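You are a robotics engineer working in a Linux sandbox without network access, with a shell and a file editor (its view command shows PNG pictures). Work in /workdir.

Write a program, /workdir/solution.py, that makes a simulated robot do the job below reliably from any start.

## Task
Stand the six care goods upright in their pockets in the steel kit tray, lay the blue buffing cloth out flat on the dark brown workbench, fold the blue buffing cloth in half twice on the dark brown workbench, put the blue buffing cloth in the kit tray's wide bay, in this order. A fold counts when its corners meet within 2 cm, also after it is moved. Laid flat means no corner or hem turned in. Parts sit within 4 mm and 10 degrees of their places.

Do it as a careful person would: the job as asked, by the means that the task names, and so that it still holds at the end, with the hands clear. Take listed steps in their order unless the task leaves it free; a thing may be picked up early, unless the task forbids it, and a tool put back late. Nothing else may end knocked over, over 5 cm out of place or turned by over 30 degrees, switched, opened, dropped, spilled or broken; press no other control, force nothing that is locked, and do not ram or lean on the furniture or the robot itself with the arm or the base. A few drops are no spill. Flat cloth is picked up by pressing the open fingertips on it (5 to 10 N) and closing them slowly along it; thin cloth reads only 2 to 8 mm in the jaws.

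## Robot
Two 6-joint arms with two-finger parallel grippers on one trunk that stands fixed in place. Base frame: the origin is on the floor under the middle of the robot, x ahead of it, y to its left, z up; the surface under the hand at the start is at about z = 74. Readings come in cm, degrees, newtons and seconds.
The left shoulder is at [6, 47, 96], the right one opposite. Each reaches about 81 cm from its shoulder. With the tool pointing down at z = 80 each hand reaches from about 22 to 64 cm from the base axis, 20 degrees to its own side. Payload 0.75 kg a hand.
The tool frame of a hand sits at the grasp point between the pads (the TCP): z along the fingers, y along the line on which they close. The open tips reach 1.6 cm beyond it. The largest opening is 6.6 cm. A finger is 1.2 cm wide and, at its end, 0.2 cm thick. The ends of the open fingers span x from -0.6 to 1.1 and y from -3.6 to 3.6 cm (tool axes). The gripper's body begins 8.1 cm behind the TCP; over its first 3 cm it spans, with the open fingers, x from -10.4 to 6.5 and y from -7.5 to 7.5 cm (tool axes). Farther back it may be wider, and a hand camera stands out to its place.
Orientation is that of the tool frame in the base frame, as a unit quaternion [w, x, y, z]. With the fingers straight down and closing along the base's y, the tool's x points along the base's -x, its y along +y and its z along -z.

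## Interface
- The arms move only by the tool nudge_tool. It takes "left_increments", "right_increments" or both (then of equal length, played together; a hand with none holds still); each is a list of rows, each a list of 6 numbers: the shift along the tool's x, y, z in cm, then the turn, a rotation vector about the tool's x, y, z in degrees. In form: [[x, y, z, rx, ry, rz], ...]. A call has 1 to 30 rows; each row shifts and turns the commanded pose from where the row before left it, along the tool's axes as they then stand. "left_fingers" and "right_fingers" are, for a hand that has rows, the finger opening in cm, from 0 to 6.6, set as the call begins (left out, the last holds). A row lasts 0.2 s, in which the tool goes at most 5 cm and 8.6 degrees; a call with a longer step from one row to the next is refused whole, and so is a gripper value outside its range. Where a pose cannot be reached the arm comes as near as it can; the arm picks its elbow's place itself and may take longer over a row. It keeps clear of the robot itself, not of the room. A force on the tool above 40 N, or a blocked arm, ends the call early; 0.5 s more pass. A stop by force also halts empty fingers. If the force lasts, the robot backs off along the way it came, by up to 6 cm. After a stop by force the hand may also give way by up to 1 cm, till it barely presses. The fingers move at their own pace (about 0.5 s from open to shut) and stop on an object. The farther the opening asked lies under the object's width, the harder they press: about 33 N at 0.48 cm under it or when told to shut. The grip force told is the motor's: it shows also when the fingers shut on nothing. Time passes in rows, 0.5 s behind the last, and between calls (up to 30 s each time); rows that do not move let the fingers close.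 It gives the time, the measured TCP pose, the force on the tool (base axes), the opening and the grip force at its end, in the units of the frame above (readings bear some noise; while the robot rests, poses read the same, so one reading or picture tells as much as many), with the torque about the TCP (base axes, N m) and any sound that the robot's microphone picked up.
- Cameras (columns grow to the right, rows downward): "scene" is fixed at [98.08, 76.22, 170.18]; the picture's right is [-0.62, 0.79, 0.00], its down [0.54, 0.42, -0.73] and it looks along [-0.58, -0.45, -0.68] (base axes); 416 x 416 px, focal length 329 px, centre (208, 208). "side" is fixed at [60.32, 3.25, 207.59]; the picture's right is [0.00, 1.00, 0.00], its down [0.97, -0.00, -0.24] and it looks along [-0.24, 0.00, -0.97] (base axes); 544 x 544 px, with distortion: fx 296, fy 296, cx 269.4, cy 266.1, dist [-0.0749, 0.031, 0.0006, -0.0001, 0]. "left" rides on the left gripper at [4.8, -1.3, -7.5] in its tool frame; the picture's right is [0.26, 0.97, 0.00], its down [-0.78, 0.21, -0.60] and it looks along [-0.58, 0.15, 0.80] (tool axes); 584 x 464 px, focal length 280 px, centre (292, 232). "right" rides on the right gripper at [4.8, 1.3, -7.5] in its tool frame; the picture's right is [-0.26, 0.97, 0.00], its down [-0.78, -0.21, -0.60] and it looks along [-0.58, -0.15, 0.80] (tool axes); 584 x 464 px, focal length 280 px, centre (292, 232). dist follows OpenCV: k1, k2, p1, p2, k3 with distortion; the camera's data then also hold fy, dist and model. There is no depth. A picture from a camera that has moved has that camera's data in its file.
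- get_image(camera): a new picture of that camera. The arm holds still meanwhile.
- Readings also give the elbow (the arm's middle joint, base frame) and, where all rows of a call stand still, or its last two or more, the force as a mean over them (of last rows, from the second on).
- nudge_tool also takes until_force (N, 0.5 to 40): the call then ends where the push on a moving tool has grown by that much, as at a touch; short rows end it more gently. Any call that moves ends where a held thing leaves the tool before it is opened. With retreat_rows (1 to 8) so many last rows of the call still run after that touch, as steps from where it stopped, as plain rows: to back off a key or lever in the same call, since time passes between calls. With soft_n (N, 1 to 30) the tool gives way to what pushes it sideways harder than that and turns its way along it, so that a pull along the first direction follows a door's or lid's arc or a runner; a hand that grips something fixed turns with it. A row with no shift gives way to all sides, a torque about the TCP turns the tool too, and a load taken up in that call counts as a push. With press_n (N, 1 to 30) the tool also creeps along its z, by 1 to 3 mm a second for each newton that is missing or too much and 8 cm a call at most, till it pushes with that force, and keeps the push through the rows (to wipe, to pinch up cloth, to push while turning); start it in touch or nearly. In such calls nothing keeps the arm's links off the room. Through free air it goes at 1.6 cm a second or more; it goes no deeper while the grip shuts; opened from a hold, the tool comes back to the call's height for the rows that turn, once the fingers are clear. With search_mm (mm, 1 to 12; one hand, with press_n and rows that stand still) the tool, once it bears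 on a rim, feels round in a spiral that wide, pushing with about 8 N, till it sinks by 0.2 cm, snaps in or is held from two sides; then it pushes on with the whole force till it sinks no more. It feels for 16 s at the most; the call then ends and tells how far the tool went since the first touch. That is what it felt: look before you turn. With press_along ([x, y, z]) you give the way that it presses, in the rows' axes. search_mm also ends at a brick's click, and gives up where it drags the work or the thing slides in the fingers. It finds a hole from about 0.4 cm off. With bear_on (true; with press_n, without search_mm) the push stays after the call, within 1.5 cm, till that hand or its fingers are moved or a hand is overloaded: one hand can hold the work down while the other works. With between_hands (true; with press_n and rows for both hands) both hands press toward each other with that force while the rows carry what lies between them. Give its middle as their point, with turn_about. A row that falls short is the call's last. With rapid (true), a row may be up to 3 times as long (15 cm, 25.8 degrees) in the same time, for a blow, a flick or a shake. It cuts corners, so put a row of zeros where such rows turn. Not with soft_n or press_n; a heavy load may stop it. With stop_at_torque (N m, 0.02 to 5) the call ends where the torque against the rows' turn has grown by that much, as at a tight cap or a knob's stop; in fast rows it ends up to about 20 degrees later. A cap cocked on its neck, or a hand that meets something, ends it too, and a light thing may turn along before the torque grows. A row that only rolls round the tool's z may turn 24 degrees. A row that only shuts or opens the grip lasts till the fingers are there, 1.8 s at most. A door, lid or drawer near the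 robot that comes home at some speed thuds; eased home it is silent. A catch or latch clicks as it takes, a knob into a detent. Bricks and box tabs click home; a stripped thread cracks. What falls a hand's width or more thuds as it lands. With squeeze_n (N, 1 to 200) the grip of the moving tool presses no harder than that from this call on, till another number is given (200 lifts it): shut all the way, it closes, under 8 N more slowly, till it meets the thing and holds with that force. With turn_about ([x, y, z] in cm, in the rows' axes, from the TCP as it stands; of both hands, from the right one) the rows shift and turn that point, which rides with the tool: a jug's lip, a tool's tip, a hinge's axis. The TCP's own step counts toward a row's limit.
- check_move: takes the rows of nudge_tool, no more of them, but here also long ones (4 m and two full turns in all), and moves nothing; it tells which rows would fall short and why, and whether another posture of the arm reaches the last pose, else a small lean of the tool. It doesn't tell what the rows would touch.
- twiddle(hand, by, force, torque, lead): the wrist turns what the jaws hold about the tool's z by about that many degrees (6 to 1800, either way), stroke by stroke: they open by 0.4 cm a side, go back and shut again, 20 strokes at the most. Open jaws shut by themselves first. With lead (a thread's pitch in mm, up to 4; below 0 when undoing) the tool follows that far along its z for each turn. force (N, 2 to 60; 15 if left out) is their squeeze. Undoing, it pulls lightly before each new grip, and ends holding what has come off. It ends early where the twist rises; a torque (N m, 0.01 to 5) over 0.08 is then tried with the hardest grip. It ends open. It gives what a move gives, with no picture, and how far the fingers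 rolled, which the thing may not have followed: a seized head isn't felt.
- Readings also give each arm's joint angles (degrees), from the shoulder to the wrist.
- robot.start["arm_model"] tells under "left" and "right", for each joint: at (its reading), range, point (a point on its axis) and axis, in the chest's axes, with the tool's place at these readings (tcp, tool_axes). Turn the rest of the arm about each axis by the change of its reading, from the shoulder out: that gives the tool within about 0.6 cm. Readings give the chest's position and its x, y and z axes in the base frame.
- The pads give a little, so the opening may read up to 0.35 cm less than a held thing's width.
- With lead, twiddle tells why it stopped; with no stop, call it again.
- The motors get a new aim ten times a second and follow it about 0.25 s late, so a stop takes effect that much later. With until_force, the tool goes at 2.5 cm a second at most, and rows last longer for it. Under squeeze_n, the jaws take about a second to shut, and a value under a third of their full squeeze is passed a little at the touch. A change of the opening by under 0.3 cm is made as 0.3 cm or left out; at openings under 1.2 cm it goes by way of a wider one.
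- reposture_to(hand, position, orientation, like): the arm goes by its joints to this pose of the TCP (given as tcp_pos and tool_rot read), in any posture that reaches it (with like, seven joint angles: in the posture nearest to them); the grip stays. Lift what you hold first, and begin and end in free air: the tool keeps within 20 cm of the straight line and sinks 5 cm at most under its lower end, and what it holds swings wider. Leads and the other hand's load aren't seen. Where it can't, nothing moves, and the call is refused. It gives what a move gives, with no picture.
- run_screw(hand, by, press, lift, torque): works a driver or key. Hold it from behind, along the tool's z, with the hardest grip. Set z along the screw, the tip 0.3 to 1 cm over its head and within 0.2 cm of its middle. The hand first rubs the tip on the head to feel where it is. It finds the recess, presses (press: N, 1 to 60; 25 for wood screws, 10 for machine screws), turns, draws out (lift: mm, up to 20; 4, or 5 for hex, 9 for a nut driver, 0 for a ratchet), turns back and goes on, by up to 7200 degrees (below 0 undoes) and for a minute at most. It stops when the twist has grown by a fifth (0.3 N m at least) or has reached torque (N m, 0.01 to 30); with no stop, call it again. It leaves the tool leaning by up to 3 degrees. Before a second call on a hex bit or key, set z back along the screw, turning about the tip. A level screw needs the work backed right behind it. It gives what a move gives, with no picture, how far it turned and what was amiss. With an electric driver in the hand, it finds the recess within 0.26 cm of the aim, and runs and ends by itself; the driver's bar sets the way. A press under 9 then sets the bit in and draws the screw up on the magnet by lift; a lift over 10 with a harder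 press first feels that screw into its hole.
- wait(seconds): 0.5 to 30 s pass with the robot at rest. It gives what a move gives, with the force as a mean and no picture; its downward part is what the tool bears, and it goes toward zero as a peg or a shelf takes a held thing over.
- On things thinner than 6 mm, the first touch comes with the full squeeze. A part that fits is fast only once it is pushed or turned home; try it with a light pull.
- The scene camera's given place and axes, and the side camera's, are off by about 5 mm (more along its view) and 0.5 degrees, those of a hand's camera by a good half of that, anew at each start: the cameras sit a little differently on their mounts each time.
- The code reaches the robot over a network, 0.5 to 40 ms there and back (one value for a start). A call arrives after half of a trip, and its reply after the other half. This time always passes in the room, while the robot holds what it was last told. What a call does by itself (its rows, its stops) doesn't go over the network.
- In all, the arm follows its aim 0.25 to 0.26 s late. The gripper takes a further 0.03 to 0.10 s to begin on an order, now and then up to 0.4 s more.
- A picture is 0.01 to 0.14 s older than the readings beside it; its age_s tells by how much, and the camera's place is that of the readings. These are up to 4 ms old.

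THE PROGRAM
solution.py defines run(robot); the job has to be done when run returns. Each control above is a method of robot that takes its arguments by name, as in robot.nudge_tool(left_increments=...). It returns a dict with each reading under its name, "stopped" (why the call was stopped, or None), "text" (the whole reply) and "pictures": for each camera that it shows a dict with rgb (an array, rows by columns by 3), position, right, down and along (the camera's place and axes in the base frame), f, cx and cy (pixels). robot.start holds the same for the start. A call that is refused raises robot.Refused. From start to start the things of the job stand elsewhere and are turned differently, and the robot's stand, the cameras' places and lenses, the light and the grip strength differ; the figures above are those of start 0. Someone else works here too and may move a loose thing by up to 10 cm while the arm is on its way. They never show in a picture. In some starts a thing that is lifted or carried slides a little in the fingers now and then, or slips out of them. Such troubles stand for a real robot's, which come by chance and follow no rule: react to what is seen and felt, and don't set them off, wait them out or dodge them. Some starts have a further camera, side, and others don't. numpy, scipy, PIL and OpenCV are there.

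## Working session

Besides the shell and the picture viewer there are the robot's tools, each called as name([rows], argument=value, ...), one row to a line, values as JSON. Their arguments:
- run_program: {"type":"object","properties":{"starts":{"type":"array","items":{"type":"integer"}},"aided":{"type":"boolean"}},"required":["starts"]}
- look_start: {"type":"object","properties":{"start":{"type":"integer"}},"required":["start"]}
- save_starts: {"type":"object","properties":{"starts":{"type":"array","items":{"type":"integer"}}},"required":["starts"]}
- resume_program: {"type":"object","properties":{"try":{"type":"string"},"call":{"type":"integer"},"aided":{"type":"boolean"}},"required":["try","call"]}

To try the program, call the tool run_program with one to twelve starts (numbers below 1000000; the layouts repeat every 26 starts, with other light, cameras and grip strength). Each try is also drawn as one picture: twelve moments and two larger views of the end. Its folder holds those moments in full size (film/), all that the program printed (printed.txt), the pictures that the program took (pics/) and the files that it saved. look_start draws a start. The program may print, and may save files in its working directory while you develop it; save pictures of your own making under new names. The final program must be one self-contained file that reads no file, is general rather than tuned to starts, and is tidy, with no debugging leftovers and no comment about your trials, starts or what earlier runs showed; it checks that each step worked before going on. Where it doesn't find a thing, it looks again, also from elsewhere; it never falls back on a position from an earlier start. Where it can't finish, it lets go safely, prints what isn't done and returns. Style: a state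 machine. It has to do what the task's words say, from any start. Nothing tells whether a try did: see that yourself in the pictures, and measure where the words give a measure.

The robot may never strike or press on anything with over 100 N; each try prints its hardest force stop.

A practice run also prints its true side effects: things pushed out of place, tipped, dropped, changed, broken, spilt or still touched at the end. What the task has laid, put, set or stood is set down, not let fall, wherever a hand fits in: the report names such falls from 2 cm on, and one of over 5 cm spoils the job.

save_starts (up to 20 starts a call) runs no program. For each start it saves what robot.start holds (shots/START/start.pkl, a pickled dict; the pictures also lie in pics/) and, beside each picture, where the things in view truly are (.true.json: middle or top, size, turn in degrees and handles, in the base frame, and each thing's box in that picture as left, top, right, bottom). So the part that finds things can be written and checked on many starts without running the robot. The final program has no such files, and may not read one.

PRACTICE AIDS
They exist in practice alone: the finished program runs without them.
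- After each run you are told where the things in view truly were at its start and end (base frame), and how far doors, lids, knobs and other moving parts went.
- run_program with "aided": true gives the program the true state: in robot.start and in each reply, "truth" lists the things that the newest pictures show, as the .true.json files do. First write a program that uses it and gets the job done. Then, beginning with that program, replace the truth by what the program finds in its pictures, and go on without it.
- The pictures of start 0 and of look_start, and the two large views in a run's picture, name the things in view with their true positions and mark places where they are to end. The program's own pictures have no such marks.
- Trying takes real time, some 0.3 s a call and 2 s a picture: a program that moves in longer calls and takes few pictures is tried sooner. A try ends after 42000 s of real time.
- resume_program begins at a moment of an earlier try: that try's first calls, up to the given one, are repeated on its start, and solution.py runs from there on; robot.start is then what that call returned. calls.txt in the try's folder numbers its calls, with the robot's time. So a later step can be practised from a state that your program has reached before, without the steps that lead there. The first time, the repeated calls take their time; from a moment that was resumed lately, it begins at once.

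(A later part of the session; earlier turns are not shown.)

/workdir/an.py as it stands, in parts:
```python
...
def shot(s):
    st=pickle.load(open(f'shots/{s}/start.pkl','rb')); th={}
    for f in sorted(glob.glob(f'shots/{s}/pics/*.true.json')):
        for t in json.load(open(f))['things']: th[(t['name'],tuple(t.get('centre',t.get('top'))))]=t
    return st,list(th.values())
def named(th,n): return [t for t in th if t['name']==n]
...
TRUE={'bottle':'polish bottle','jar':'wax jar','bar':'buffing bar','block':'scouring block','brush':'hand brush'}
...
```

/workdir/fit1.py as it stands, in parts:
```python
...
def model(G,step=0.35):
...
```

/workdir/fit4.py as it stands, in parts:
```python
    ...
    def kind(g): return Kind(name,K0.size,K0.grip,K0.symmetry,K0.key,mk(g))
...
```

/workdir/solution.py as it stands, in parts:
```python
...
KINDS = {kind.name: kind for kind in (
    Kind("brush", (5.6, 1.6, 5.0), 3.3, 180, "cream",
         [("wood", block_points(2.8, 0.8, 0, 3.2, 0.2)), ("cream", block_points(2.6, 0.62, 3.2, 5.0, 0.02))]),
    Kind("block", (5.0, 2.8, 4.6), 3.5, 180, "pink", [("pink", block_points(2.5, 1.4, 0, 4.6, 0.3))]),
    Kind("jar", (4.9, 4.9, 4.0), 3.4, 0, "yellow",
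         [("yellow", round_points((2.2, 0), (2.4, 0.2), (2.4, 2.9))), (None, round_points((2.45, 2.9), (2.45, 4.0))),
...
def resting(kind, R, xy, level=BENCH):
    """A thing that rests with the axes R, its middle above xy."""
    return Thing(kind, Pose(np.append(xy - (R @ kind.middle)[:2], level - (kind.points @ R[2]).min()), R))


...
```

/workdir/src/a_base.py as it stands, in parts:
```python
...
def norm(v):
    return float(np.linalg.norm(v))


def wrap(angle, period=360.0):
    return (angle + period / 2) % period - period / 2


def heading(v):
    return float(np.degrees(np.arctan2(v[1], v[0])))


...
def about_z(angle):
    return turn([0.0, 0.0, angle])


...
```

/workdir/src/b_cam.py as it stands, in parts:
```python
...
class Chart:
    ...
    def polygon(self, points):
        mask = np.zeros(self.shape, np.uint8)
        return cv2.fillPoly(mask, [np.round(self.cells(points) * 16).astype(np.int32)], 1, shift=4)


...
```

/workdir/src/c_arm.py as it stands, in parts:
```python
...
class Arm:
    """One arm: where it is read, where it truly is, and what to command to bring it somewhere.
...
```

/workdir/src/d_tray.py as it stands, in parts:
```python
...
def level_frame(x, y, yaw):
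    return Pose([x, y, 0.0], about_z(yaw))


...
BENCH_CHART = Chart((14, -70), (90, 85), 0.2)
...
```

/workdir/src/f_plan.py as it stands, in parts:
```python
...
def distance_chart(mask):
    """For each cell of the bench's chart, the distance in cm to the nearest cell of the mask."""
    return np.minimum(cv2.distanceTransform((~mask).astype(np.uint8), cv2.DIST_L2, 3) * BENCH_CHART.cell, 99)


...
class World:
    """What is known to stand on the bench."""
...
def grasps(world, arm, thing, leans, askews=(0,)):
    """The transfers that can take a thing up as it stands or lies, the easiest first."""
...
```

```bash
cd /workdir && cat src/f_plan.py src/h_job.py
```

```text
# ---------------------------------------------------------------- what stands where, and how to move it

PAD = vec(0.35, 0.0, 0.6)
BIN_TOP, HEAP_TOP = 86.0, 80.0
PLATE_FRONT, PLATE_TOP = 18.3, 84.0


@functools.lru_cache(maxsize=None)
def gripper_cloud(opening):
    """Points all over the gripper and the wrist, in the tool frame."""
    parts = [box_points(np.linspace(-10.4, 6.5, 12), np.linspace(-7.5, 7.5, 11), (-8.1,)),
             box_points((-10.4, 6.5), np.linspace(-7.5, 7.5, 11), (-9.6, -11.1)),
             round_points(*[(4.5, z) for z in (-14, -17, -20, -23)])[::3]]
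    for side in (-1, 1):
        sections = finger_points(side, opening).reshape(3, 4, 3)
        for a, b in zip(sections, sections[1:]):
            corners = np.linspace(a, b, 8)
            parts += [corners.reshape(-1, 3), ((corners[:, :2] + corners[:, 2:]) / 2).reshape(-1, 3)]
    return np.vstack(parts)


def distance_chart(mask):
    """For each cell of the bench's chart, the distance in cm to the nearest cell of the mask."""
    return np.minimum(cv2.distanceTransform((~mask).astype(np.uint8), cv2.DIST_L2, 3) * BENCH_CHART.cell, 99)


def on_chart(chart, points):
    """Values of a chart of the bench under the points."""
    index = np.clip(np.round(BENCH_CHART.cells(points)), 0, np.array(BENCH_CHART.shape[::-1]) - 1).astype(int)
    return chart[index[..., 1], index[..., 0]]


class World:
    """What is known to stand on the bench."""

    def __init__(self, tray):
        self.tray = tray
        self.things = []
        self.bare = np.zeros(BENCH_CHART.shape, bool)
        self.to_bin = self.to_cloth = distance_chart(self.bare)

    def chart(self, views):
        """Note where the bench is bare, and where the bin and the cloth are."""
        self.bare = np.any([bench_grain(view)[1] > 0 for view in views], axis=0)
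        points = BENCH_CHART.points(BENCH)

        def covered_by(colour):
            seen = np.any([(sample(view.likeness(colour), view.project(points)) > 0.5) & view.shows(view.project(points))
                           for view in views], axis=0)
            return cv2.morphologyEx((seen & ~self.bare).astype(np.uint8), cv2.MORPH_OPEN, np.ones((7, 7), np.uint8)) > 0

        self.to_bin = distance_chart(covered_by("orange")) - 2.5
        self.to_cloth = distance_chart(covered_by("blue") & (ndimage.binary_fill_holes(
            cv2.morphologyEx(self.bare.astype(np.uint8), cv2.MORPH_CLOSE, np.ones((25, 25), np.uint8)))))

    def level_at(self, point):
        """The height of the surface under a point."""
        x, y, _ = self.tray.local(point)
        return BENCH if abs(x) > TRAY_HALF[0] or abs(y) > TRAY_HALF[1] else FOAM if x < STRIP_EDGE else FLOOR

    def pocket_pose(self, number, yaw=0.0):
        return Pose(np.append(POCKETS[number][1], FLOOR), about_z(yaw))

    def in_pocket(self, number):
        return Thing(KINDS[POCKETS[number][0]], self.tray @ self.pocket_pose(number), number)

    def gaps(self, points, without=None):
        """The least distance of the points from each thing that is in the way."""
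        local = self.tray.local(points)
        walls = np.maximum(np.abs((np.abs(local[:, :2]) - TRAY_HALF + 0.2).max(1)) - 0.2, local[:, 2] - RIM)
        foam = solid_distances(local - vec(STRIP, 0, BENCH), vec(3.55, 12, FOAM - BENCH))
        gaps = [points[:, 2] - BENCH, walls, foam, np.maximum(points[:, 0] - PLATE_FRONT, points[:, 2] - PLATE_TOP),
                np.maximum(on_chart(self.to_bin, points), points[:, 2] - BIN_TOP),
                np.maximum(on_chart(self.to_cloth, points), points[:, 2] - HEAP_TOP) + 0.3]
        return np.array([gap.min() for gap in gaps + [t.distances(points) for t in self.things if t is not without]])

    def carrying_path(self, start, end, cloud, without):
        """Poses from start to end, each as low as lets the cloud pass over everything."""
        twist = start.twist_to(end)
        shares = np.linspace(0, 1, int(max(norm(twist[:3]) / 1.5, norm(twist[3:]) / 8)) + 3)
        poses, rises = [start.toward(end, share) for share in shares], []
        for pose in poses:
            points = pose.apply(cloud)
            rises.append(next((rise for rise in range(14) if self.gaps(points + rise * UP, without).min() > 1.0), 14))
        rises = ndimage.maximum_filter1d(rises, 3)
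        steps = np.abs(np.subtract.outer(range(len(poses)), range(len(poses))))
        return [pose.shifted(rise * UP) for pose, rise in zip(poses, (rises - 1.2 * steps).max(1))]


class Transfer:
    """One way to move a thing: with which arm and grasp (the tool in the thing's frame), and where to.

    Fingers that close `askew` to the thing's faces turn it by that much."""

    def __init__(self, arm, thing, tool, width, askew):
        self.arm, self.thing, self.width = arm, thing, width
        self.approach = thing.pose.inverse() @ tool
        self.grasp = Pose(thing.pose.p, about_z(askew) @ thing.pose.R).inverse() @ tool
        self.wide, self.loose = min(OPEN, width + 2.6 + abs(askew) / 15), min(OPEN, width + 0.8)
        self.target = self.pocket = self.joints = None
        self.cost = 0.0

    def standoff(self, tool):
        """The tool lifted until its fingertips are above the thing."""
        points = (tool @ self.grasp.inverse()).apply(self.thing.kind.points)
        return tool.shifted((points[:, 2].max() + 1.5 - tool.apply(finger_points(1, 0))[:, 2].min()) * UP)

    def station(self, world, tool, opening):
        """Joints and cost of having the hand at a pose, or None where it cannot come or does not fit."""
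        q = self.arm.joints_for(tool, np.zeros(6))
        if q is None or abs(q[5]) > 160 or self.arm.joints_for(tool.shifted(8 * UP), q) is None:
            return None
        gaps = world.gaps(tool.apply(gripper_cloud(opening)), self.thing)
        if gaps.min() < 0.12:
            return None
        return q, 3 * (np.maximum(1.3 - gaps, 0) ** 2).sum() + 0.1 * max(30 - q[2], 0) + 0.1 * max(22 - q[4], 0)

    def path(self, world, start, end, held):
        cloud = np.vstack([gripper_cloud(self.width), held.apply(self.thing.kind.points[::2])])
        return world.carrying_path(start, end, cloud, self.thing)

    def to(self, world, target, pocket=None):
        """This transfer ending at a target pose, or None."""
        station = self.station(world, target @ self.grasp, self.loose if pocket is not None else self.wide)
        if station is None:
            return None
        transfer = copy.copy(self)
        transfer.target, transfer.pocket = target, pocket
        transfer.cost += station[1] + norm(turn_of(target.R @ self.thing.pose.R.T)) / 150
        return transfer

    def passable(self, world):
        start, end = ((pose @ self.grasp).shifted(3.2 * UP) for pose in (self.thing.pose, self.target))
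        return self.arm.line(self.path(world, start, end, self.grasp.inverse()), 3.0, seed=self.joints) is not None


def grasps(world, arm, thing, leans, askews=(0,)):
    """The transfers that can take a thing up as it stands or lies, the easiest first."""
    kind, axes = thing.kind, thing.pose.R
    if not kind.symmetry and abs(axes[2, 2]) > 0.7:
        closings, askews = [(yaw, kind.size[0]) for yaw in range(0, 360, 15)], (0,)
    else:
        level = [(np.cross(axes[:, 2], UP), kind.size[0])] if not kind.symmetry else \
            [(axes[:, i], kind.size[i]) for i in (0, 1) if abs(axes[2, i]) < 0.4]
        closings = [(heading(axis) + side, width) for axis, width in level for side in (-90, 90)]
    pad = thing.pose.apply(kind.grip * UP) if thing.upright else thing.middle
    pad[2] = max(pad[2], thing.points[:, 2].min() + 1.6)
    found = []
    for (yaw, width), lean, askew in itertools.product(closings, leans, askews):
        if askew and width > 3:
            continue
        R = pointing_down(yaw + askew, lean)
        tool = Pose(pad - R @ PAD, R)
        transfer = Transfer(arm, thing, tool, width, askew)
        station = transfer.station(world, tool, transfer.wide)
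        if station is not None:
            transfer.joints, transfer.lean, transfer.askew = station[0], lean, askew
            transfer.cost = station[1] + abs(lean) / 12 + abs(askew) / 5 + 3.0 * (width > 5.2) + abs(station[0][5]) / 200
            found.append(transfer)
    return sorted(found, key=lambda transfer: transfer.cost)


def cheapest(world, transfers):
    ranked = sorted((transfer for transfer in transfers if transfer), key=lambda transfer: transfer.cost)
    return next((transfer for transfer in ranked[:12] if transfer.passable(world)), None)


def plan_stowing(world, arm, thing):
    """A transfer that takes a standing thing straight to a free pocket of its kind, or None."""
    taken = [other.pocket for other in world.things if other is not thing]
    pockets = [n for n, pocket in enumerate(POCKETS) if pocket[0] == thing.kind.name and n not in taken]
    if not thing.upright:
        return None
    return cheapest(world, [grasp.to(world, world.tray @ world.pocket_pose(n, yaw), n)
                            for grasp in grasps(world, arm, thing, (0, 10, 20))[:8] for n in pockets
                            for yaw in range(0, 360, thing.kind.symmetry or 45)])


def plan_staging(world, arms, thing):
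    """A transfer that stands a thing on the bench where the left hand takes it more easily, or None."""
    home = arms[0].shoulder[:2]
    roomy = distance_chart(~ndimage.binary_closing(world.bare, iterations=4))
    spots = []
    for xy in box_points(np.arange(28, 70, 3.0), np.arange(-25, 72, 3.0), (0,))[:, :2]:
        room = min(world.gaps(np.append(xy, BENCH + 2)[None], thing)[1:].min(), on_chart(roomy, xy) + 2)
        if room > 6 and norm(xy - thing.middle[:2]) > 2:
            reach = norm(xy - home)
            spots.append((max(reach - 53, 0) + max(28 - reach, 0) + 0.5 * max(10 - room, 0)
                          + norm(xy - thing.middle[:2]) / 15, xy))
    spots.sort(key=lambda spot: spot[0])
    postures = [about_z(yaw) @ (np.eye(3) if thing.pose.R[2, 2] > -0.5 else turn((0, 90, 0))) for yaw in range(0, 360, 30)]
    options = []
    for arm in arms:
        reachable = [(cost, xy) for cost, xy in spots if norm(xy - arm.shoulder[:2]) < 72][:30:5]
        for grasp in grasps(world, arm, thing, (-45, -30, 0, 15, 25, 30, 35, 40, 45, 50, 54, 58, 62),
                            (0, -15, 15, -30, 30) if thing.upright else (0,))[:4 if thing.upright else 16]:
            for cost, xy in reachable:
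                for R in postures:
                    transfer = grasp.to(world, resting(thing.kind, R, xy).pose)
                    if transfer:
                        transfer.cost += cost + abs(np.degrees(np.arccos(-(transfer.target @ grasp.grasp).R[2, 2]))) / 30
                        options.append(transfer)
    return cheapest(world, options)


# ---------------------------------------------------------------- the job

SQUEEZE = 22
# x, y, z, heading of the camera, lean
SURVEY_POSES = ((42, 20, 106, -25, 20), (40, 50, 106, 10, 20), (40, 8, 108, -90, 10), (34, 8, 108, -150, -15))
MORE_SURVEY_POSES = ((50, 35, 104, 0, 10), (36, 50, 106, -90, 0), (40, 20, 106, 90, 0), (36, 30, 106, 180, -10))
RIGHT_POSES = ((40, -12, 104, 45, 0), (36, -25, 102, -40, -10), (40, -14, 102, 140, 0), (44, -4, 100, 30, 30),
               (34, -18, 106, -110, 0))


class Job:
    """The state machine. Each state is a method that returns the next one."""

    def __init__(self, robot):
        self.body = Body(robot)
        self.left, self.right = self.body.arms
        self.calibration = self.world = self.grain = None
        self.transfer = self.held = None
        self.attempts = collections.Counter()

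    def run(self):
        state = self.wake
        while state:
            try:
                state = state()
            except Trouble as trouble:
                state = self.recover(state, trouble)

    def attempt(self, what, limit):
        """Count a try at something; false once it has been tried too often."""
        self.attempts[what] += 1
        return self.attempts[what] <= limit

    def visit(self, arm, x, y, z, yaw, lean):
        """Look from a pose high above the bench; None if it is out of reach."""
        q = arm.joints_for(Pose([x, y, z], pointing_down(yaw, lean)), np.zeros(6))
        if q is None:
            return None
        self.body.travel(arm, q, fingers=OPEN)
        return self.body.look(arm)

    # getting to know the bench and the arms

    def wake(self):
        for arm in self.body.arms:
            self.body.synchronise(arm)
        return self.find_tray

    def find_tray(self):
        for arm in self.body.arms:
            self.body.park(arm)
        score, tray = max((search_tray(self.body.picture(camera)) for camera in self.body.fixed_cameras),
                          key=lambda found: found[0])
        self.calibration, self.world = Calibration(self.body.arms, tray), World(tray)
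        return self.calibrate_left

    def calibrate_left(self):
        arm, calibration = self.left, self.calibration
        views = [self.body.look(arm)]
        options = calibration.viewpoints(arm, views[0])
        good = 0
        while good < 5 and options:
            q, _ = options.pop(int(np.argmax([calibration.gain(arm, *option) for option in options])))
            self.body.travel(arm, q, fingers=OPEN)
            views.append(self.body.look(arm))
            align_view(views[-1], calibration.tray)
            share, information = fit_view(views[-1], calibration.tray)
            good += share > 0.7 and calibration.add(arm, views[-1], information)
            if len(views) > good + 3:
                raise Trouble("the tray is not where it was seen")
        arm.mount = fit_mount(arm, views)
        self.world.tray = calibration.tray
        return self.survey

    def calibrate_right(self):
        arm = self.right
        self.body.park(self.left)
        views = [view for view in (self.visit(arm, *pose) for pose in RIGHT_POSES) if view]
        good = 0
        for view in views:
            view.pose = arm.camera_at(view.q)[0]
            matches, information = fit_to_bench(view, self.grain)
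            good += matches >= 12 and self.calibration.add(arm, view, information, of_tray=False)
        if good < 3:
            raise Trouble("the right hand's camera does not know the bench again")
        arm.mount = fit_mount(arm, views)
        self.body.park(arm)
        return self.choose

    # the goods

    def sight_tray(self, arm, view):
        """Fit a hand's view to the tray, following the tray if it has been moved. True if it was found."""
        read = view.pose
        for thing in self.world.things:
            if thing.pocket is not None or self.transfer is None or thing is not self.transfer.thing:
                view.hide(thing.points, 4)
        share, _ = fit_view(view, self.world.tray, spread(0.3, 0.3, 0.3, 0.5, 0.5, 0.5), (12, 8, 5, 3, 3))
        P('  tray share %.2f' % share, read.twist_to(view.pose))
        return share > 0.6

    def things_in(self, views, kind, upright=True):
        """All that the views show of a kind outside the pockets."""
        found = []
        for level in (BENCH, FLOOR, FOAM):
            within = lambda p: 16 < p[0] < 88 and -60 < p[1] < 84 and self.world.level_at(p) == level
            for view in views:
                found += spot(view, kind, within, level, upright)
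        return found

    def survey(self):
        """Find all the goods, in their pockets or not."""
        world = self.world
        self.transfer = None
        self.body.park(self.right)
        views = [view for view in (self.visit(self.left, *pose) for pose in SURVEY_POSES) if view]
        if self.grain is None:
            grains = [bench_grain(view) for view in views]
            self.grain = sum(grain for grain, _ in grains) / np.maximum(sum(bare for _, bare in grains), 1)
        world.things = []
        for name, kind in KINDS.items():
            pockets = [n for n, pocket in enumerate(POCKETS) if pocket[0] == name]
            found = [world.in_pocket(n).fit(view, np.eye(3), (0.2, 0.2, 0.1, 0.5, 0.5, 1), 0.5)
                     for n in pockets for view in views if view.frames(view.project(world.in_pocket(n).points)).all()]
            found = [thing for thing in found if thing.score > 0.7]
            loose = self.things_in(views, kind)
            if sum(thing.score > 0.78 for thing in distinct(found + loose)) < len(pockets):
                loose += self.things_in(views, kind, upright=False)
            world.things += [thing for thing in distinct(found + loose) if thing.score > 0.6][:len(pockets)]
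        world.chart(views)
        for t in world.things: P(t.kind.name, t.pocket, round(t.score, 2), t.middle, round(heading(t.pose.R[:, 0])), t.upright)
        return self.choose if self.right.mount is not self.right.given_mount else self.calibrate_right

    def choose(self):
        """Pick the next transfer: straight into a pocket if that can be done, else to a better place on the bench."""
        loose = [thing for thing in self.world.things if thing.pocket is None]
        if not loose:
            return self.finish
        loose.sort(key=lambda thing: norm(thing.middle - self.left.shoulder))
        plans = itertools.chain((plan_stowing(self.world, self.left, thing) for thing in loose),
                                (plan_staging(self.world, self.body.arms, thing) for thing in loose))
        self.transfer = next((plan for plan in plans if plan), None)
        if self.transfer is None or not self.attempt(self.transfer.thing.kind.name, 10):
            raise Trouble("no way is found to move the remaining goods")
        t = self.transfer; P('PLAN', t.thing.kind.name, t.arm.side, 'lean', t.lean, 'width', t.width, 'pocket', t.pocket, t.thing.middle, '->', t.target.p, 'cost %.1f' % t.cost)
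        return self.approach

    def approach(self):
        """Bring the open hand over the thing and look at it closely."""
        transfer, body = self.transfer, self.body
        arm, thing = transfer.arm, transfer.thing
        body.park(body.other(arm))
        standoff = transfer.standoff(thing.pose @ transfer.grasp)
        high = standoff.shifted(max(85 - standoff.apply(GRIPPER)[:, 2].min(), 0) * UP)
        body.rise(arm)
        body.travel(arm, arm.joints_for(high, transfer.joints), 85, transfer.wide)
        body.move(arm, [standoff], 2.0)
        view, before = body.look(arm), thing.pose
        level = thing.points[:, 2].min()
        others = spot(view, thing.kind, lambda p: norm(p - thing.middle) < 4, level, thing.upright)
        thing.refit(view)
        P('  close look %.2f' % thing.score, before.twist_to(thing.pose), [round(o.score, 2) for o in others])
        if others and others[0].score > max(thing.score + 0.03, 0.7):
            thing.pose = others[0].pose
            return self.choose
        if thing.score < 0.65:
            raise Trouble("the %s is not where it was seen" % thing.kind.name)
        return self.grip

    def grip(self):
        transfer, body = self.transfer, self.body
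        arm, thing = transfer.arm, transfer.thing
        tool = thing.pose @ transfer.grasp
        body.move(arm, [transfer.standoff(tool), tool], 1.2)
        body.settle([arm], 0.15)
        before = thing.pose
        thing.fit(body.look(arm), np.eye(3), (1, 1, 0.2, 0.3, 0.3, 5 * bool(thing.kind.symmetry) + 0.1), 0.6)
        P('  at grasp %.2f %.2f' % (thing.score, thing.sharpness), before.twist_to(thing.pose), 'tool miss', arm.tool.twist_to(thing.pose @ transfer.grasp))
        if thing.score < 0.5:
            raise Trouble("the %s is not between the fingers" % thing.kind.name)
        if norm(arm.tool.twist_to(thing.pose @ transfer.grasp)[:3]) > 0.25:
            body.move(arm, [thing.pose @ transfer.grasp], 0.6, free=False)
            body.settle([arm], 0.15)
        body.fingers([arm], 0.0, squeeze_n=SQUEEZE)
        P('  gripped', arm.opening, arm.grip)
        if abs(arm.opening - transfer.width) > 0.6:
            raise Trouble("the fingers did not close on the %s" % thing.kind.name)
        self.held = transfer.grasp.inverse()
        body.move(arm, [arm.tool_at(arm.goal).shifted(3.0 * UP)], 1.0, free=False)
        self.look_at_held(1.0)
        return self.carry

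    def look_at_held(self, slack=0.6):
        """Measure how the thing sits in the fingers; returns the view."""
        arm, kind = self.transfer.arm, self.transfer.thing.kind
        view, tool = self.body.look(arm), arm.tool
        thing = Thing(kind, tool @ self.held).fit(view, tool.R, (0.4, 0.1, 0.4, 0.7, 4, 0.7), slack)
        before, self.held = self.held, tool.inverse() @ thing.pose
        LOG[-1]['held'] = (kind.name, thing.pose.p, thing.pose.R)
        P('  held %.2f %.2f' % (thing.score, thing.sharpness), before.twist_to(self.held), arm.opening)
        view.hide(thing.points, 5)
        return view

    def carry(self):
        transfer = self.transfer
        arm = transfer.arm
        end = (transfer.target @ self.held.inverse()).shifted((3.6 if transfer.pocket is not None else 2.0) * UP)
        self.body.move(arm, transfer.path(self.world, arm.tool_at(arm.goal), end, self.held), 2.2)
        return self.set_down if transfer.pocket is None else self.seat

    def set_down(self):
        transfer, body = self.transfer, self.body
        arm = transfer.arm
        self.look_at_held()
        tool = transfer.target @ self.held.inverse()
        body.move(arm, [tool.shifted(1.0 * UP)], 1.2)
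        body.settle([arm], 0.2)
        body.move(arm, [tool.shifted(-0.45 * UP)], 0.4, free=False)
        transfer.thing.pose = resting(transfer.thing.kind, transfer.target.R, (arm.tool @ self.held).apply(transfer.thing.kind.middle)[:2]).pose
        P('  set down', (arm.tool @ self.held).p, arm.force)
        return self.release

    def seat(self):
        """Line the thing up over its pocket by sight and lower it in."""
        transfer, body = self.transfer, self.body
        arm = transfer.arm
        place = self.world.tray.inverse() @ transfer.target
        for tries in range(4):
            for step in range(7):
                view = self.look_at_held()
                read = view.pose
                if not self.sight_tray(arm, view):
                    raise Trouble("the tray is not where it was seen")
                tray = read @ view.pose.inverse() @ self.world.tray
                miss = (tray.inverse() @ arm.tool @ self.held).twist_to(place)
                P('  miss', miss)
                tool = tray @ place @ self.held.inverse()
                if norm(miss[:2]) < 0.07 and -miss[2] < 2.9:
                    break
                body.move(arm, [tool.shifted(max(2.5, min(-miss[2], 2.5) if norm(miss[:2]) < 0.4 else -miss[2]) * UP)], 0.8, free=False)
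                body.settle([arm], 0.05)
            body.move(arm, [tool.shifted(0.7 * UP)], 0.35, free=False)
            miss = (tray.inverse() @ arm.tool @ self.held).twist_to(place)
            P('  DOWN', miss, arm.force)
            if -miss[2] < 1.4:
                body.move(arm, [tool.shifted(-0.25 * UP)], 0.4, free=False)
                P('  HOME', (tray.inverse() @ arm.tool @ self.held).twist_to(place), arm.force)
                self.look_at_held()
                transfer.thing.pose, transfer.thing.pocket = transfer.target, transfer.pocket
                return self.release
            self.look_at_held()
            body.move(arm, [tool.shifted(2.8 * UP)], 0.6, free=False)
        raise Trouble("the %s does not go into its pocket" % transfer.thing.kind.name)

    def release(self):
        transfer, body = self.transfer, self.body
        arm = transfer.arm
        body.fingers([arm], transfer.wide if transfer.pocket is None else transfer.loose)
        self.held = None
        body.move(arm, [transfer.standoff(arm.tool_at(arm.goal))], 1.2, free=False)
        body.rise(arm)
        body.look(arm)
        P('  TRUE', [(t['centre'], t['yaw'], t['tilt']) for t in true(transfer.thing.kind.name)])
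        return self.choose

    def recover(self, state, trouble):
        P('TROUBLE', state.__name__, trouble)
        for arm in self.body.arms:
            self.body.look(arm)
        if self.held is not None or not self.attempt("trouble", 3):
            return None
        for arm in self.body.arms:
            self.body.rise(arm)
        return self.survey

    def finish(self):
        for arm in self.body.arms:
            self.body.rise(arm)
            self.body.park(arm)


def run(robot):
    Job(robot).run()
```

```bash
cd /workdir && cat src/dev2.py an.py plan_test.py; ls exp runs
```

```text
import pickle, time
LOG=[]; OUT=open('out.txt','w'); T0=time.time()
np.set_printoptions(linewidth=200,suppress=True,precision=2)
class Spy:
    def __init__(s,r): s.r=r; s.start=r.start; s.Refused=r.Refused; s.clock=r.start.get('clock',0); s.truth=r.start.get('truth'); s.n=0; s.last=r.start; SPY.append(s)
    def __getattr__(s,name):
        def call(**k):
            try: r=getattr(s.r,name)(**k)
            except s.Refused as e: P('REFUSED',name,str(e)[:200]); s.n+=1; raise
            s.n+=1; s.clock=r.get('clock',s.clock); s.truth=r.get('truth',s.truth)
            if 'clock' in r: s.last=r
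            if r.get('stopped'): P('STOPPED',name,r['stopped'])
            return r
        return call
SPY=[]
def P(*a): print('[%d %.0fs]'%(SPY[0].n,SPY[0].clock),*a,file=OUT,flush=True)
def true(name): return [t for t in (SPY[0].truth or []) if name in t['name']]
_look=Body.look
def look(self,arm):
    v=_look(self,arm); v.n=SPY[0].n
    LOG.append(dict(n=SPY[0].n,side=arm.side,q=arm.q.copy(),pose=(v.pose.p,v.pose.R),mount=(arm.mount.p,arm.mount.R),opening=arm.opening,truth=SPY[0].truth,errors=arm.errors.copy(),tint=v.bench_tint))
    return v
Body.look=look
def dump(**k): pickle.dump(dict(log=LOG,start={a:b for a,b in SPY[0].start.items() if a!='pictures'},**k),open('log.pkl','wb'))
def run(robot):
    robot=Spy(robot); job=Job(robot)
    try: job.run()
    except Exception:
        import traceback; P(traceback.format_exc()); print('EXC')
    P('real',time.time()-T0)
    dump(tray=job.calibration.places[-1] if job.calibration else None)
import sys,pickle,json,glob,os
for _f in sorted(glob.glob('/workdir/src/[a-z]_*.py')): exec(compile(open(_f).read(),_f,'exec'))
np.set_printoptions(linewidth=200,suppress=True,precision=2)
def load(d):
    st,log=pickle.load(open(f'runs/{d}/log.pkl','rb'))
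    chest=Pose(st['chest position'],np.array(st['chest axes']).T)
    K={h:Kinematics(st['arm_model'][h],chest) for h in('left','right')}
    return st,log,K
def rd(r,h): return Pose(r[h+'_tcp_pos'],from_quaternion(r[h+'_tool_rot']))
def shot(s):
    st=pickle.load(open(f'shots/{s}/start.pkl','rb')); th={}
    for f in sorted(glob.glob(f'shots/{s}/pics/*.true.json')):
        for t in json.load(open(f))['things']: th[(t['name'],tuple(t.get('centre',t.get('top'))))]=t
    return st,list(th.values())
def named(th,n): return [t for t in th if t['name']==n]
def save(f,rgb): cv2.imwrite('v/'+f,np.ascontiguousarray(rgb[:,:,::-1]),[cv2.IMWRITE_JPEG_QUALITY,92])
def grid(ims,cols):
    ims=list(ims)
    while len(ims)%cols: ims.append(ims[0]*0)
    return np.vstack([np.hstack(ims[i:i+cols]) for i in range(0,len(ims),cols)])
def hand_views(d):
    L=pickle.load(open(f'runs/{d}/log.pkl','rb')); out=[]
    fs=sorted([f[:-4] for f in glob.glob(f'runs/{d}/pics/*.png') if f.endswith(('_left.png','_right.png'))],key=lambda f:int(os.path.basename(f).split('_')[0]))
    fs=fs[-len(L['log']):]
    for e,f in zip(L['log'],fs):
        assert f.endswith(e['side'])
        j=json.load(open(f+'.json')); j['rgb']=cv2.imread(f+'.png')[:,:,::-1]
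        v=View(j); v.given=v.pose; v.pose=Pose(*e['pose']); v.q=e['q']; v.e=e; v.bench_tint=e.get('tint',v.bench_tint); v.f=f; v.n=e['n']; v.side=e['side']
        v.tool=v.pose@Pose(*e['mount']).inverse()
        for side in(-1,1): v.hide(v.tool.apply(finger_points(side,e['opening'])),6)
        out.append(v)
    return L,out
TRUE={'bottle':'polish bottle','jar':'wax jar','bar':'buffing bar','block':'scouring block','brush':'hand brush'}
def draw(im,v,t,col=(0,255,255),k=1,off=(0,0)):
    for c,_,px in t.drawn(v): cv2.polylines(im,[np.round(((px+0.5-off)*k-0.5)*16).astype(np.int32)],True,col,1,cv2.LINE_AA,4)
def crop(v,ts,size=260,r=6.0,c=None):
    c=ts[0].middle if c is None else c; p=v.project(c); r=v.focal[0]*r/v.pose.local(c)[2]; k=size/2/r; off=p+0.5-r
    im=cv2.warpAffine(v.rgb,np.array([[k,0,(0.5-off[0])*k-0.5],[0,k,(0.5-off[1])*k-0.5]]),(size,size),flags=cv2.INTER_CUBIC)
    im=(255*(im/255.)**0.75).astype(np.uint8)
    for t in ts: draw(im,v,t,k=k,off=off)
    return im
from an import *
import time
# offline planning check on true layouts
for s in map(int,sys.argv[1:]):
    st,th=shot(s); tr=named(th,'steel kit tray')[0]; tb=named(th,'dark brown workbench')[0]['top']; cl=named(th,'blue buffing cloth')[0]
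    w=World(level_frame(*tr['centre'][:2],tr['yaw'])); arms=(Arm('left',st),Arm('right',st)); xy=BENCH_CHART.xy-tb[:2]
    bn=(xy[...,0]>9)&(xy[...,1]<3)&(xy[...,1]>-22); cm=BENCH_CHART.polygon(np.array(cl['corners']))>0
    w.bare=(xy[...,0]>-35)&(xy[...,0]<22)&(xy[...,1]<78)&~bn&~cm; w.to_bin=distance_chart(bn)-2.5; w.to_cloth=distance_chart(cm)
    w.things=[resting(KINDS[k],about_z(t['yaw']),np.array(t['centre'][:2])) for k in KINDS for t in named(th,TRUE[k])]
    out=[];t0=time.time()
    for it in range(12):
        loose=sorted([t for t in w.things if t.pocket is None],key=lambda t:norm(t.middle-arms[0].shoulder))
        if not loose: break
        p=next((p for p in itertools.chain((plan_stowing(w,arms[0],t) for t in loose),(plan_staging(w,arms,t) for t in loose)) if p),None)
        if p is None: out.append('FAIL '+str([(t.kind.name,t.middle.round()) for t in loose])); break
        out.append(f"{p.thing.kind.name}{'' if p.pocket is not None else '*'+p.arm.side[0]}{p.lean}{'a%d'%p.askew if p.askew else ''}/{p.cost:.0f}"); p.thing.pose,p.thing.pocket=p.target,p.pocket
    print(s,round(time.time()-t0),' '.join(out),flush=True)
exp:
e2.py
e3.py
e4.py
e5.py
e6.py

runs:
003_start0
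004_start0
004_start11
004_start3
005_start1
006_start1
007_start1
007_start2
007_start20
007_start7
008_start0
008_start3
008_start5
008_start9
009_start18
009_start3
009_start7
```

View /workdir/start0/pics/000_side.png

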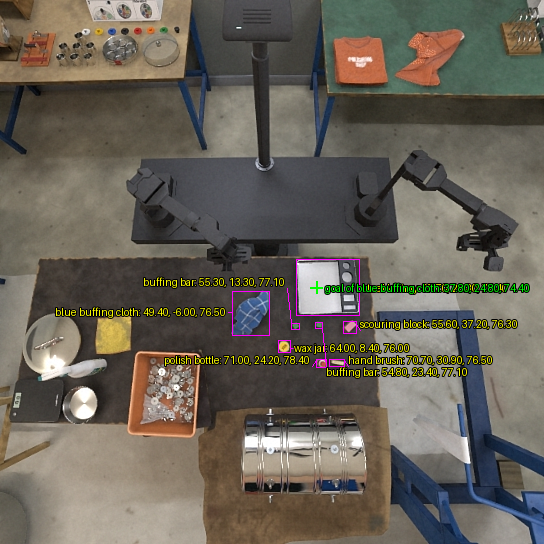

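```bash
cd /workdir && cat > lay.py <<'E'
from an import *
for s in range(26):
    st,th=shot(s); tr=named(th,'steel kit tray')[0]; tb=named(th,'dark brown workbench')[0]['top']
    g=[(k,np.array(t['centre'][:2]),t['yaw']) for k in KINDS for t in named(th,TRUE[k])]
    print(s,'tray',np.round(tr['centre'][:2]),round(tr['yaw']),'tb',np.round(tb[:2]),' '.join('%s(%d,%d|%d,%d)'%(k[:3],*p,norm(p-(6,47)),norm(p-(6,-47))) for k,p,y in g))
E
python3 lay.py
```

```text
0 tray [38. 28.] -89 tb [ 60. -30.] bru(70,30|66,101) blo(55,37|50,97) jar(64,8|69,80) bar(55,13|59,77) bar(54,23|54,85) bot(71,24|68,96)
1 tray [37. 32.] -91 tb [ 60. -30.] bru(60,27|57,92) blo(75,38|70,110) jar(62,8|68,79) bar(72,32|68,103) bar(60,19|60,85) bot(59,35|54,98)
2 tray [40. 24.] -180 tb [ 60. -30.] bru(58,-5|74,66) blo(60,7|67,77) jar(75,35|70,107) bar(67,24|64,94) bar(61,27|58,92) bot(71,12|73,88)
3 tray [42. 50.] 177 tb [ 60. -10.] bru(61,32|57,97) blo(67,43|61,109) jar(66,23|65,93) bar(62,61|58,122) bar(54,25|53,87) bot(72,30|68,101)
4 tray [36. 27.] 171 tb [ 55. -36.] bru(45,-1|62,60) blo(63,30|60,96) jar(57,-3|72,67) bar(63,8|69,79) bar(64,23|63,91) bot(72,38|66,108)
5 tray [44. 53.] -93 tb [ 65. -10.] bru(67,22|66,92) blo(77,61|73,129) jar(58,26|56,90) bar(69,54|64,119) bar(62,51|56,113) bot(76,36|71,109)
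6 tray [32. 26.] -88 tb [ 55. -36.] bru(47,4|58,66) blo(61,4|70,75) jar(62,14|65,83) bar(53,23|52,85) bar(68,-13|86,70) bot(59,33|54,96)
7 tray [35. 28.] -92 tb [ 55. -36.] bru(45,5|57,65) blo(53,10|59,74) jar(65,22|64,91) bar(58,30|55,93) bar(58,36|53,98) bot(57,21|57,85)
8 tray [38. 48.] -89 tb [ 60. -10.] bru(70,21|69,93) blo(70,45|64,112) jar(55,37|50,98) bar(53,65|50,121) bar(55,50|50,109) bot(54,23|53,85)
9 tray [38. 31.] -90 tb [ 60. -20.] bru(54,17|56,80) blo(58,43|53,104) jar(66,19|66,89) bar(59,37|54,100) bar(75,47|69,117) bot(58,51|52,111)
10 tray [34. 24.] -86 tb [ 55. -36.] bru(56,-13|78,61) blo(58,12|62,78) jar(55,25|53,87) bar(66,20|66,90) bar(51,8|59,71) bot(62,36|57,100)
11 tray [35. 27.] 89 tb [ 55. -36.] bru(48,-3|66,60) blo(71,12|74,88) jar(73,27|70,100) bar(56,37|51,97) bar(56,-4|71,65) bot(55,31|52,92)
12 tray [43. 54.] 178 tb [ 60. -10.] bru(75,36|70,108) blo(58,15|61,81) jar(55,26|53,88) bar(60,62|56,122) bar(72,29|68,101) bot(65,52|59,115)
13 tray [33. 28.] -92 tb [ 55. -36.] bru(51,-8|71,59) blo(67,17|68,89) jar(46,0|62,61) bar(55,8|63,74) bar(45,11|53,70) bot(55,26|53,88)
14 tray [36. 25.] 74 tb [ 55. -36.] bru(63,16|65,85) blo(64,27|61,94) jar(60,-10|78,65) bar(57,19|58,84) bar(56,8|63,75) bot(58,37|53,99)
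15 tray [38. 46.] -100 tb [ 60. -10.] bru(69,19|69,92) blo(66,33|62,100) jar(56,50|50,110) bar(52,65|49,121) bar(70,49|64,116) bot(56,37|51,97)
16 tray [35. 28.] -94 tb [ 55. -36.] bru(53,3|64,69) blo(55,27|53,89) jar(56,-10|76,61) bar(72,17|72,93) bar(54,-3|70,65) bot(60,35|55,99)
17 tray [36. 14.] 91 tb [ 55. -36.] bru(68,30|64,99) blo(60,11|64,79) jar(46,38|41,94) bar(60,36|55,99) bar(54,20|55,83) bot(52,4|63,69)
18 tray [40. 41.] -86 tb [ 60. -10.] bru(61,25|59,90) blo(72,46|66,114) jar(68,23|67,94) bar(68,62|64,126) bar(65,57|60,120) bot(59,44|53,106)
19 tray [40. 52.] -93 tb [ 60. -10.] bru(60,36|55,99) blo(51,22|51,83) jar(72,26|69,98) bar(66,35|61,102) bar(64,47|58,111) bot(73,45|67,114)
20 tray [38. 33.] -90 tb [ 60. -30.] bru(58,37|53,99) blo(74,19|73,95) jar(64,12|68,83) bar(73,42|67,112) bar(73,32|69,104) bot(55,28|52,90)
21 tray [38. 46.] -92 tb [ 60. -10.] bru(68,50|62,115) blo(72,28|69,100) jar(65,13|67,84) bar(65,57|60,120) bar(61,34|56,98) bot(61,47|55,109)
22 tray [33. 28.] -94 tb [ 55. -36.] bru(48,-1|63,62) blo(66,-3|78,74) jar(48,7|58,69) bar(54,34|49,94) bar(65,29|62,96) bot(67,9|72,84)
23 tray [40. 43.] -89 tb [ 60. -10.] bru(59,33|54,96) blo(61,50|55,111) jar(57,20|57,84) bar(71,41|65,110) bar(65,39|60,105) bot(71,54|65,120)
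24 tray [33. 21.] 94 tb [ 50. -40.] bru(52,-13|76,57) blo(61,-16|84,63) jar(55,22|54,85) bar(65,19|65,89) bar(50,12|56,73) bot(65,4|73,78)
25 tray [35. 23.] 7 tb [ 55. -36.] bru(56,-1|70,68) blo(59,18|60,84) jar(68,18|68,90) bar(53,11|59,75) bar(72,32|68,103) bot(60,30|56,94)
```

```bash
cd /workdir && cat > pdiag.py <<'E'
from an import *
def world(s):
    st,th=shot(s); tr=named(th,'steel kit tray')[0]; tb=named(th,'dark brown workbench')[0]['top']; cl=named(th,'blue buffing cloth')[0]
    w=World(level_frame(*tr['centre'][:2],tr['yaw'])); arms=(Arm('left',st),Arm('right',st)); xy=BENCH_CHART.xy-tb[:2]
    bn=(xy[...,0]>9)&(xy[...,1]<3)&(xy[...,1]>-22); cm=BENCH_CHART.polygon(np.array(cl['corners']))>0
    w.bare=(xy[...,0]>-35)&(xy[...,0]<22)&(xy[...,1]<78)&~bn&~cm; w.to_bin=distance_chart(bn)-2.5; w.to_cloth=distance_chart(cm)
    w.things=[resting(KINDS[k],about_z(t['yaw']),np.array(t['centre'][:2])) for k in KINDS for t in named(th,TRUE[k])]
    return w,arms
if __name__=='__main__':
  for s,name in ((2,'bottle'),(5,'block'),(11,'block'),(12,'brush'),(20,'block'),(22,'block'),(24,'bottle')):
    w,arms=world(s); t=[t for t in w.things if t.kind.name==name][0]; w.things=[t]
    for arm in arms:
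        gs=grasps(w,arm,t,(0,15,25,30,35,40,45,50,54,58,62),(0,-15,15,-30,30))
        print(s,name,arm.side,len(gs),'off-radial',round(wrap(heading(t.pose.R[:,0])-heading(t.middle-arm.shoulder),180)),[(g.lean,g.askew,g.width,g.joints[1:5].round().tolist(),round(g.cost,1)) for g in gs[:3]])
  print(arms[0].model.wrist,norm(arms[0].model.upper),norm(arms[0].model.fore))
E
python3 pdiag.py
```

```text
2 bottle left 0 off-radial 57 []
2 bottle right 0 off-radial -13 []
5 block left 0 off-radial 19 []
5 block right 0 off-radial -26 []
11 block left 0 off-radial -79 []
11 block right 0 off-radial 31 []
12 brush left 8 off-radial 41 [(50, -15, np.float64(1.6), [64.0, 52.0, -55.0, 31.0], np.float64(7.5)), (54, -15, np.float64(1.6), [63.0, 55.0, -67.0, 29.0], np.float64(7.9)), (58, -15, np.float64(1.6), [63.0, 58.0, -80.0, 29.0], np.float64(8.3))]
12 brush right 0 off-radial -17 []
20 block left 0 off-radial 49 []
20 block right 0 off-radial -17 []
22 block left 0 off-radial 36 []
22 block right 0 off-radial -40 []
24 bottle left 0 off-radial 0 []
24 bottle right 0 off-radial -76 []
[ -0.01  -0.01 -19.98] 30.585578300892074 29.998164943136096
```

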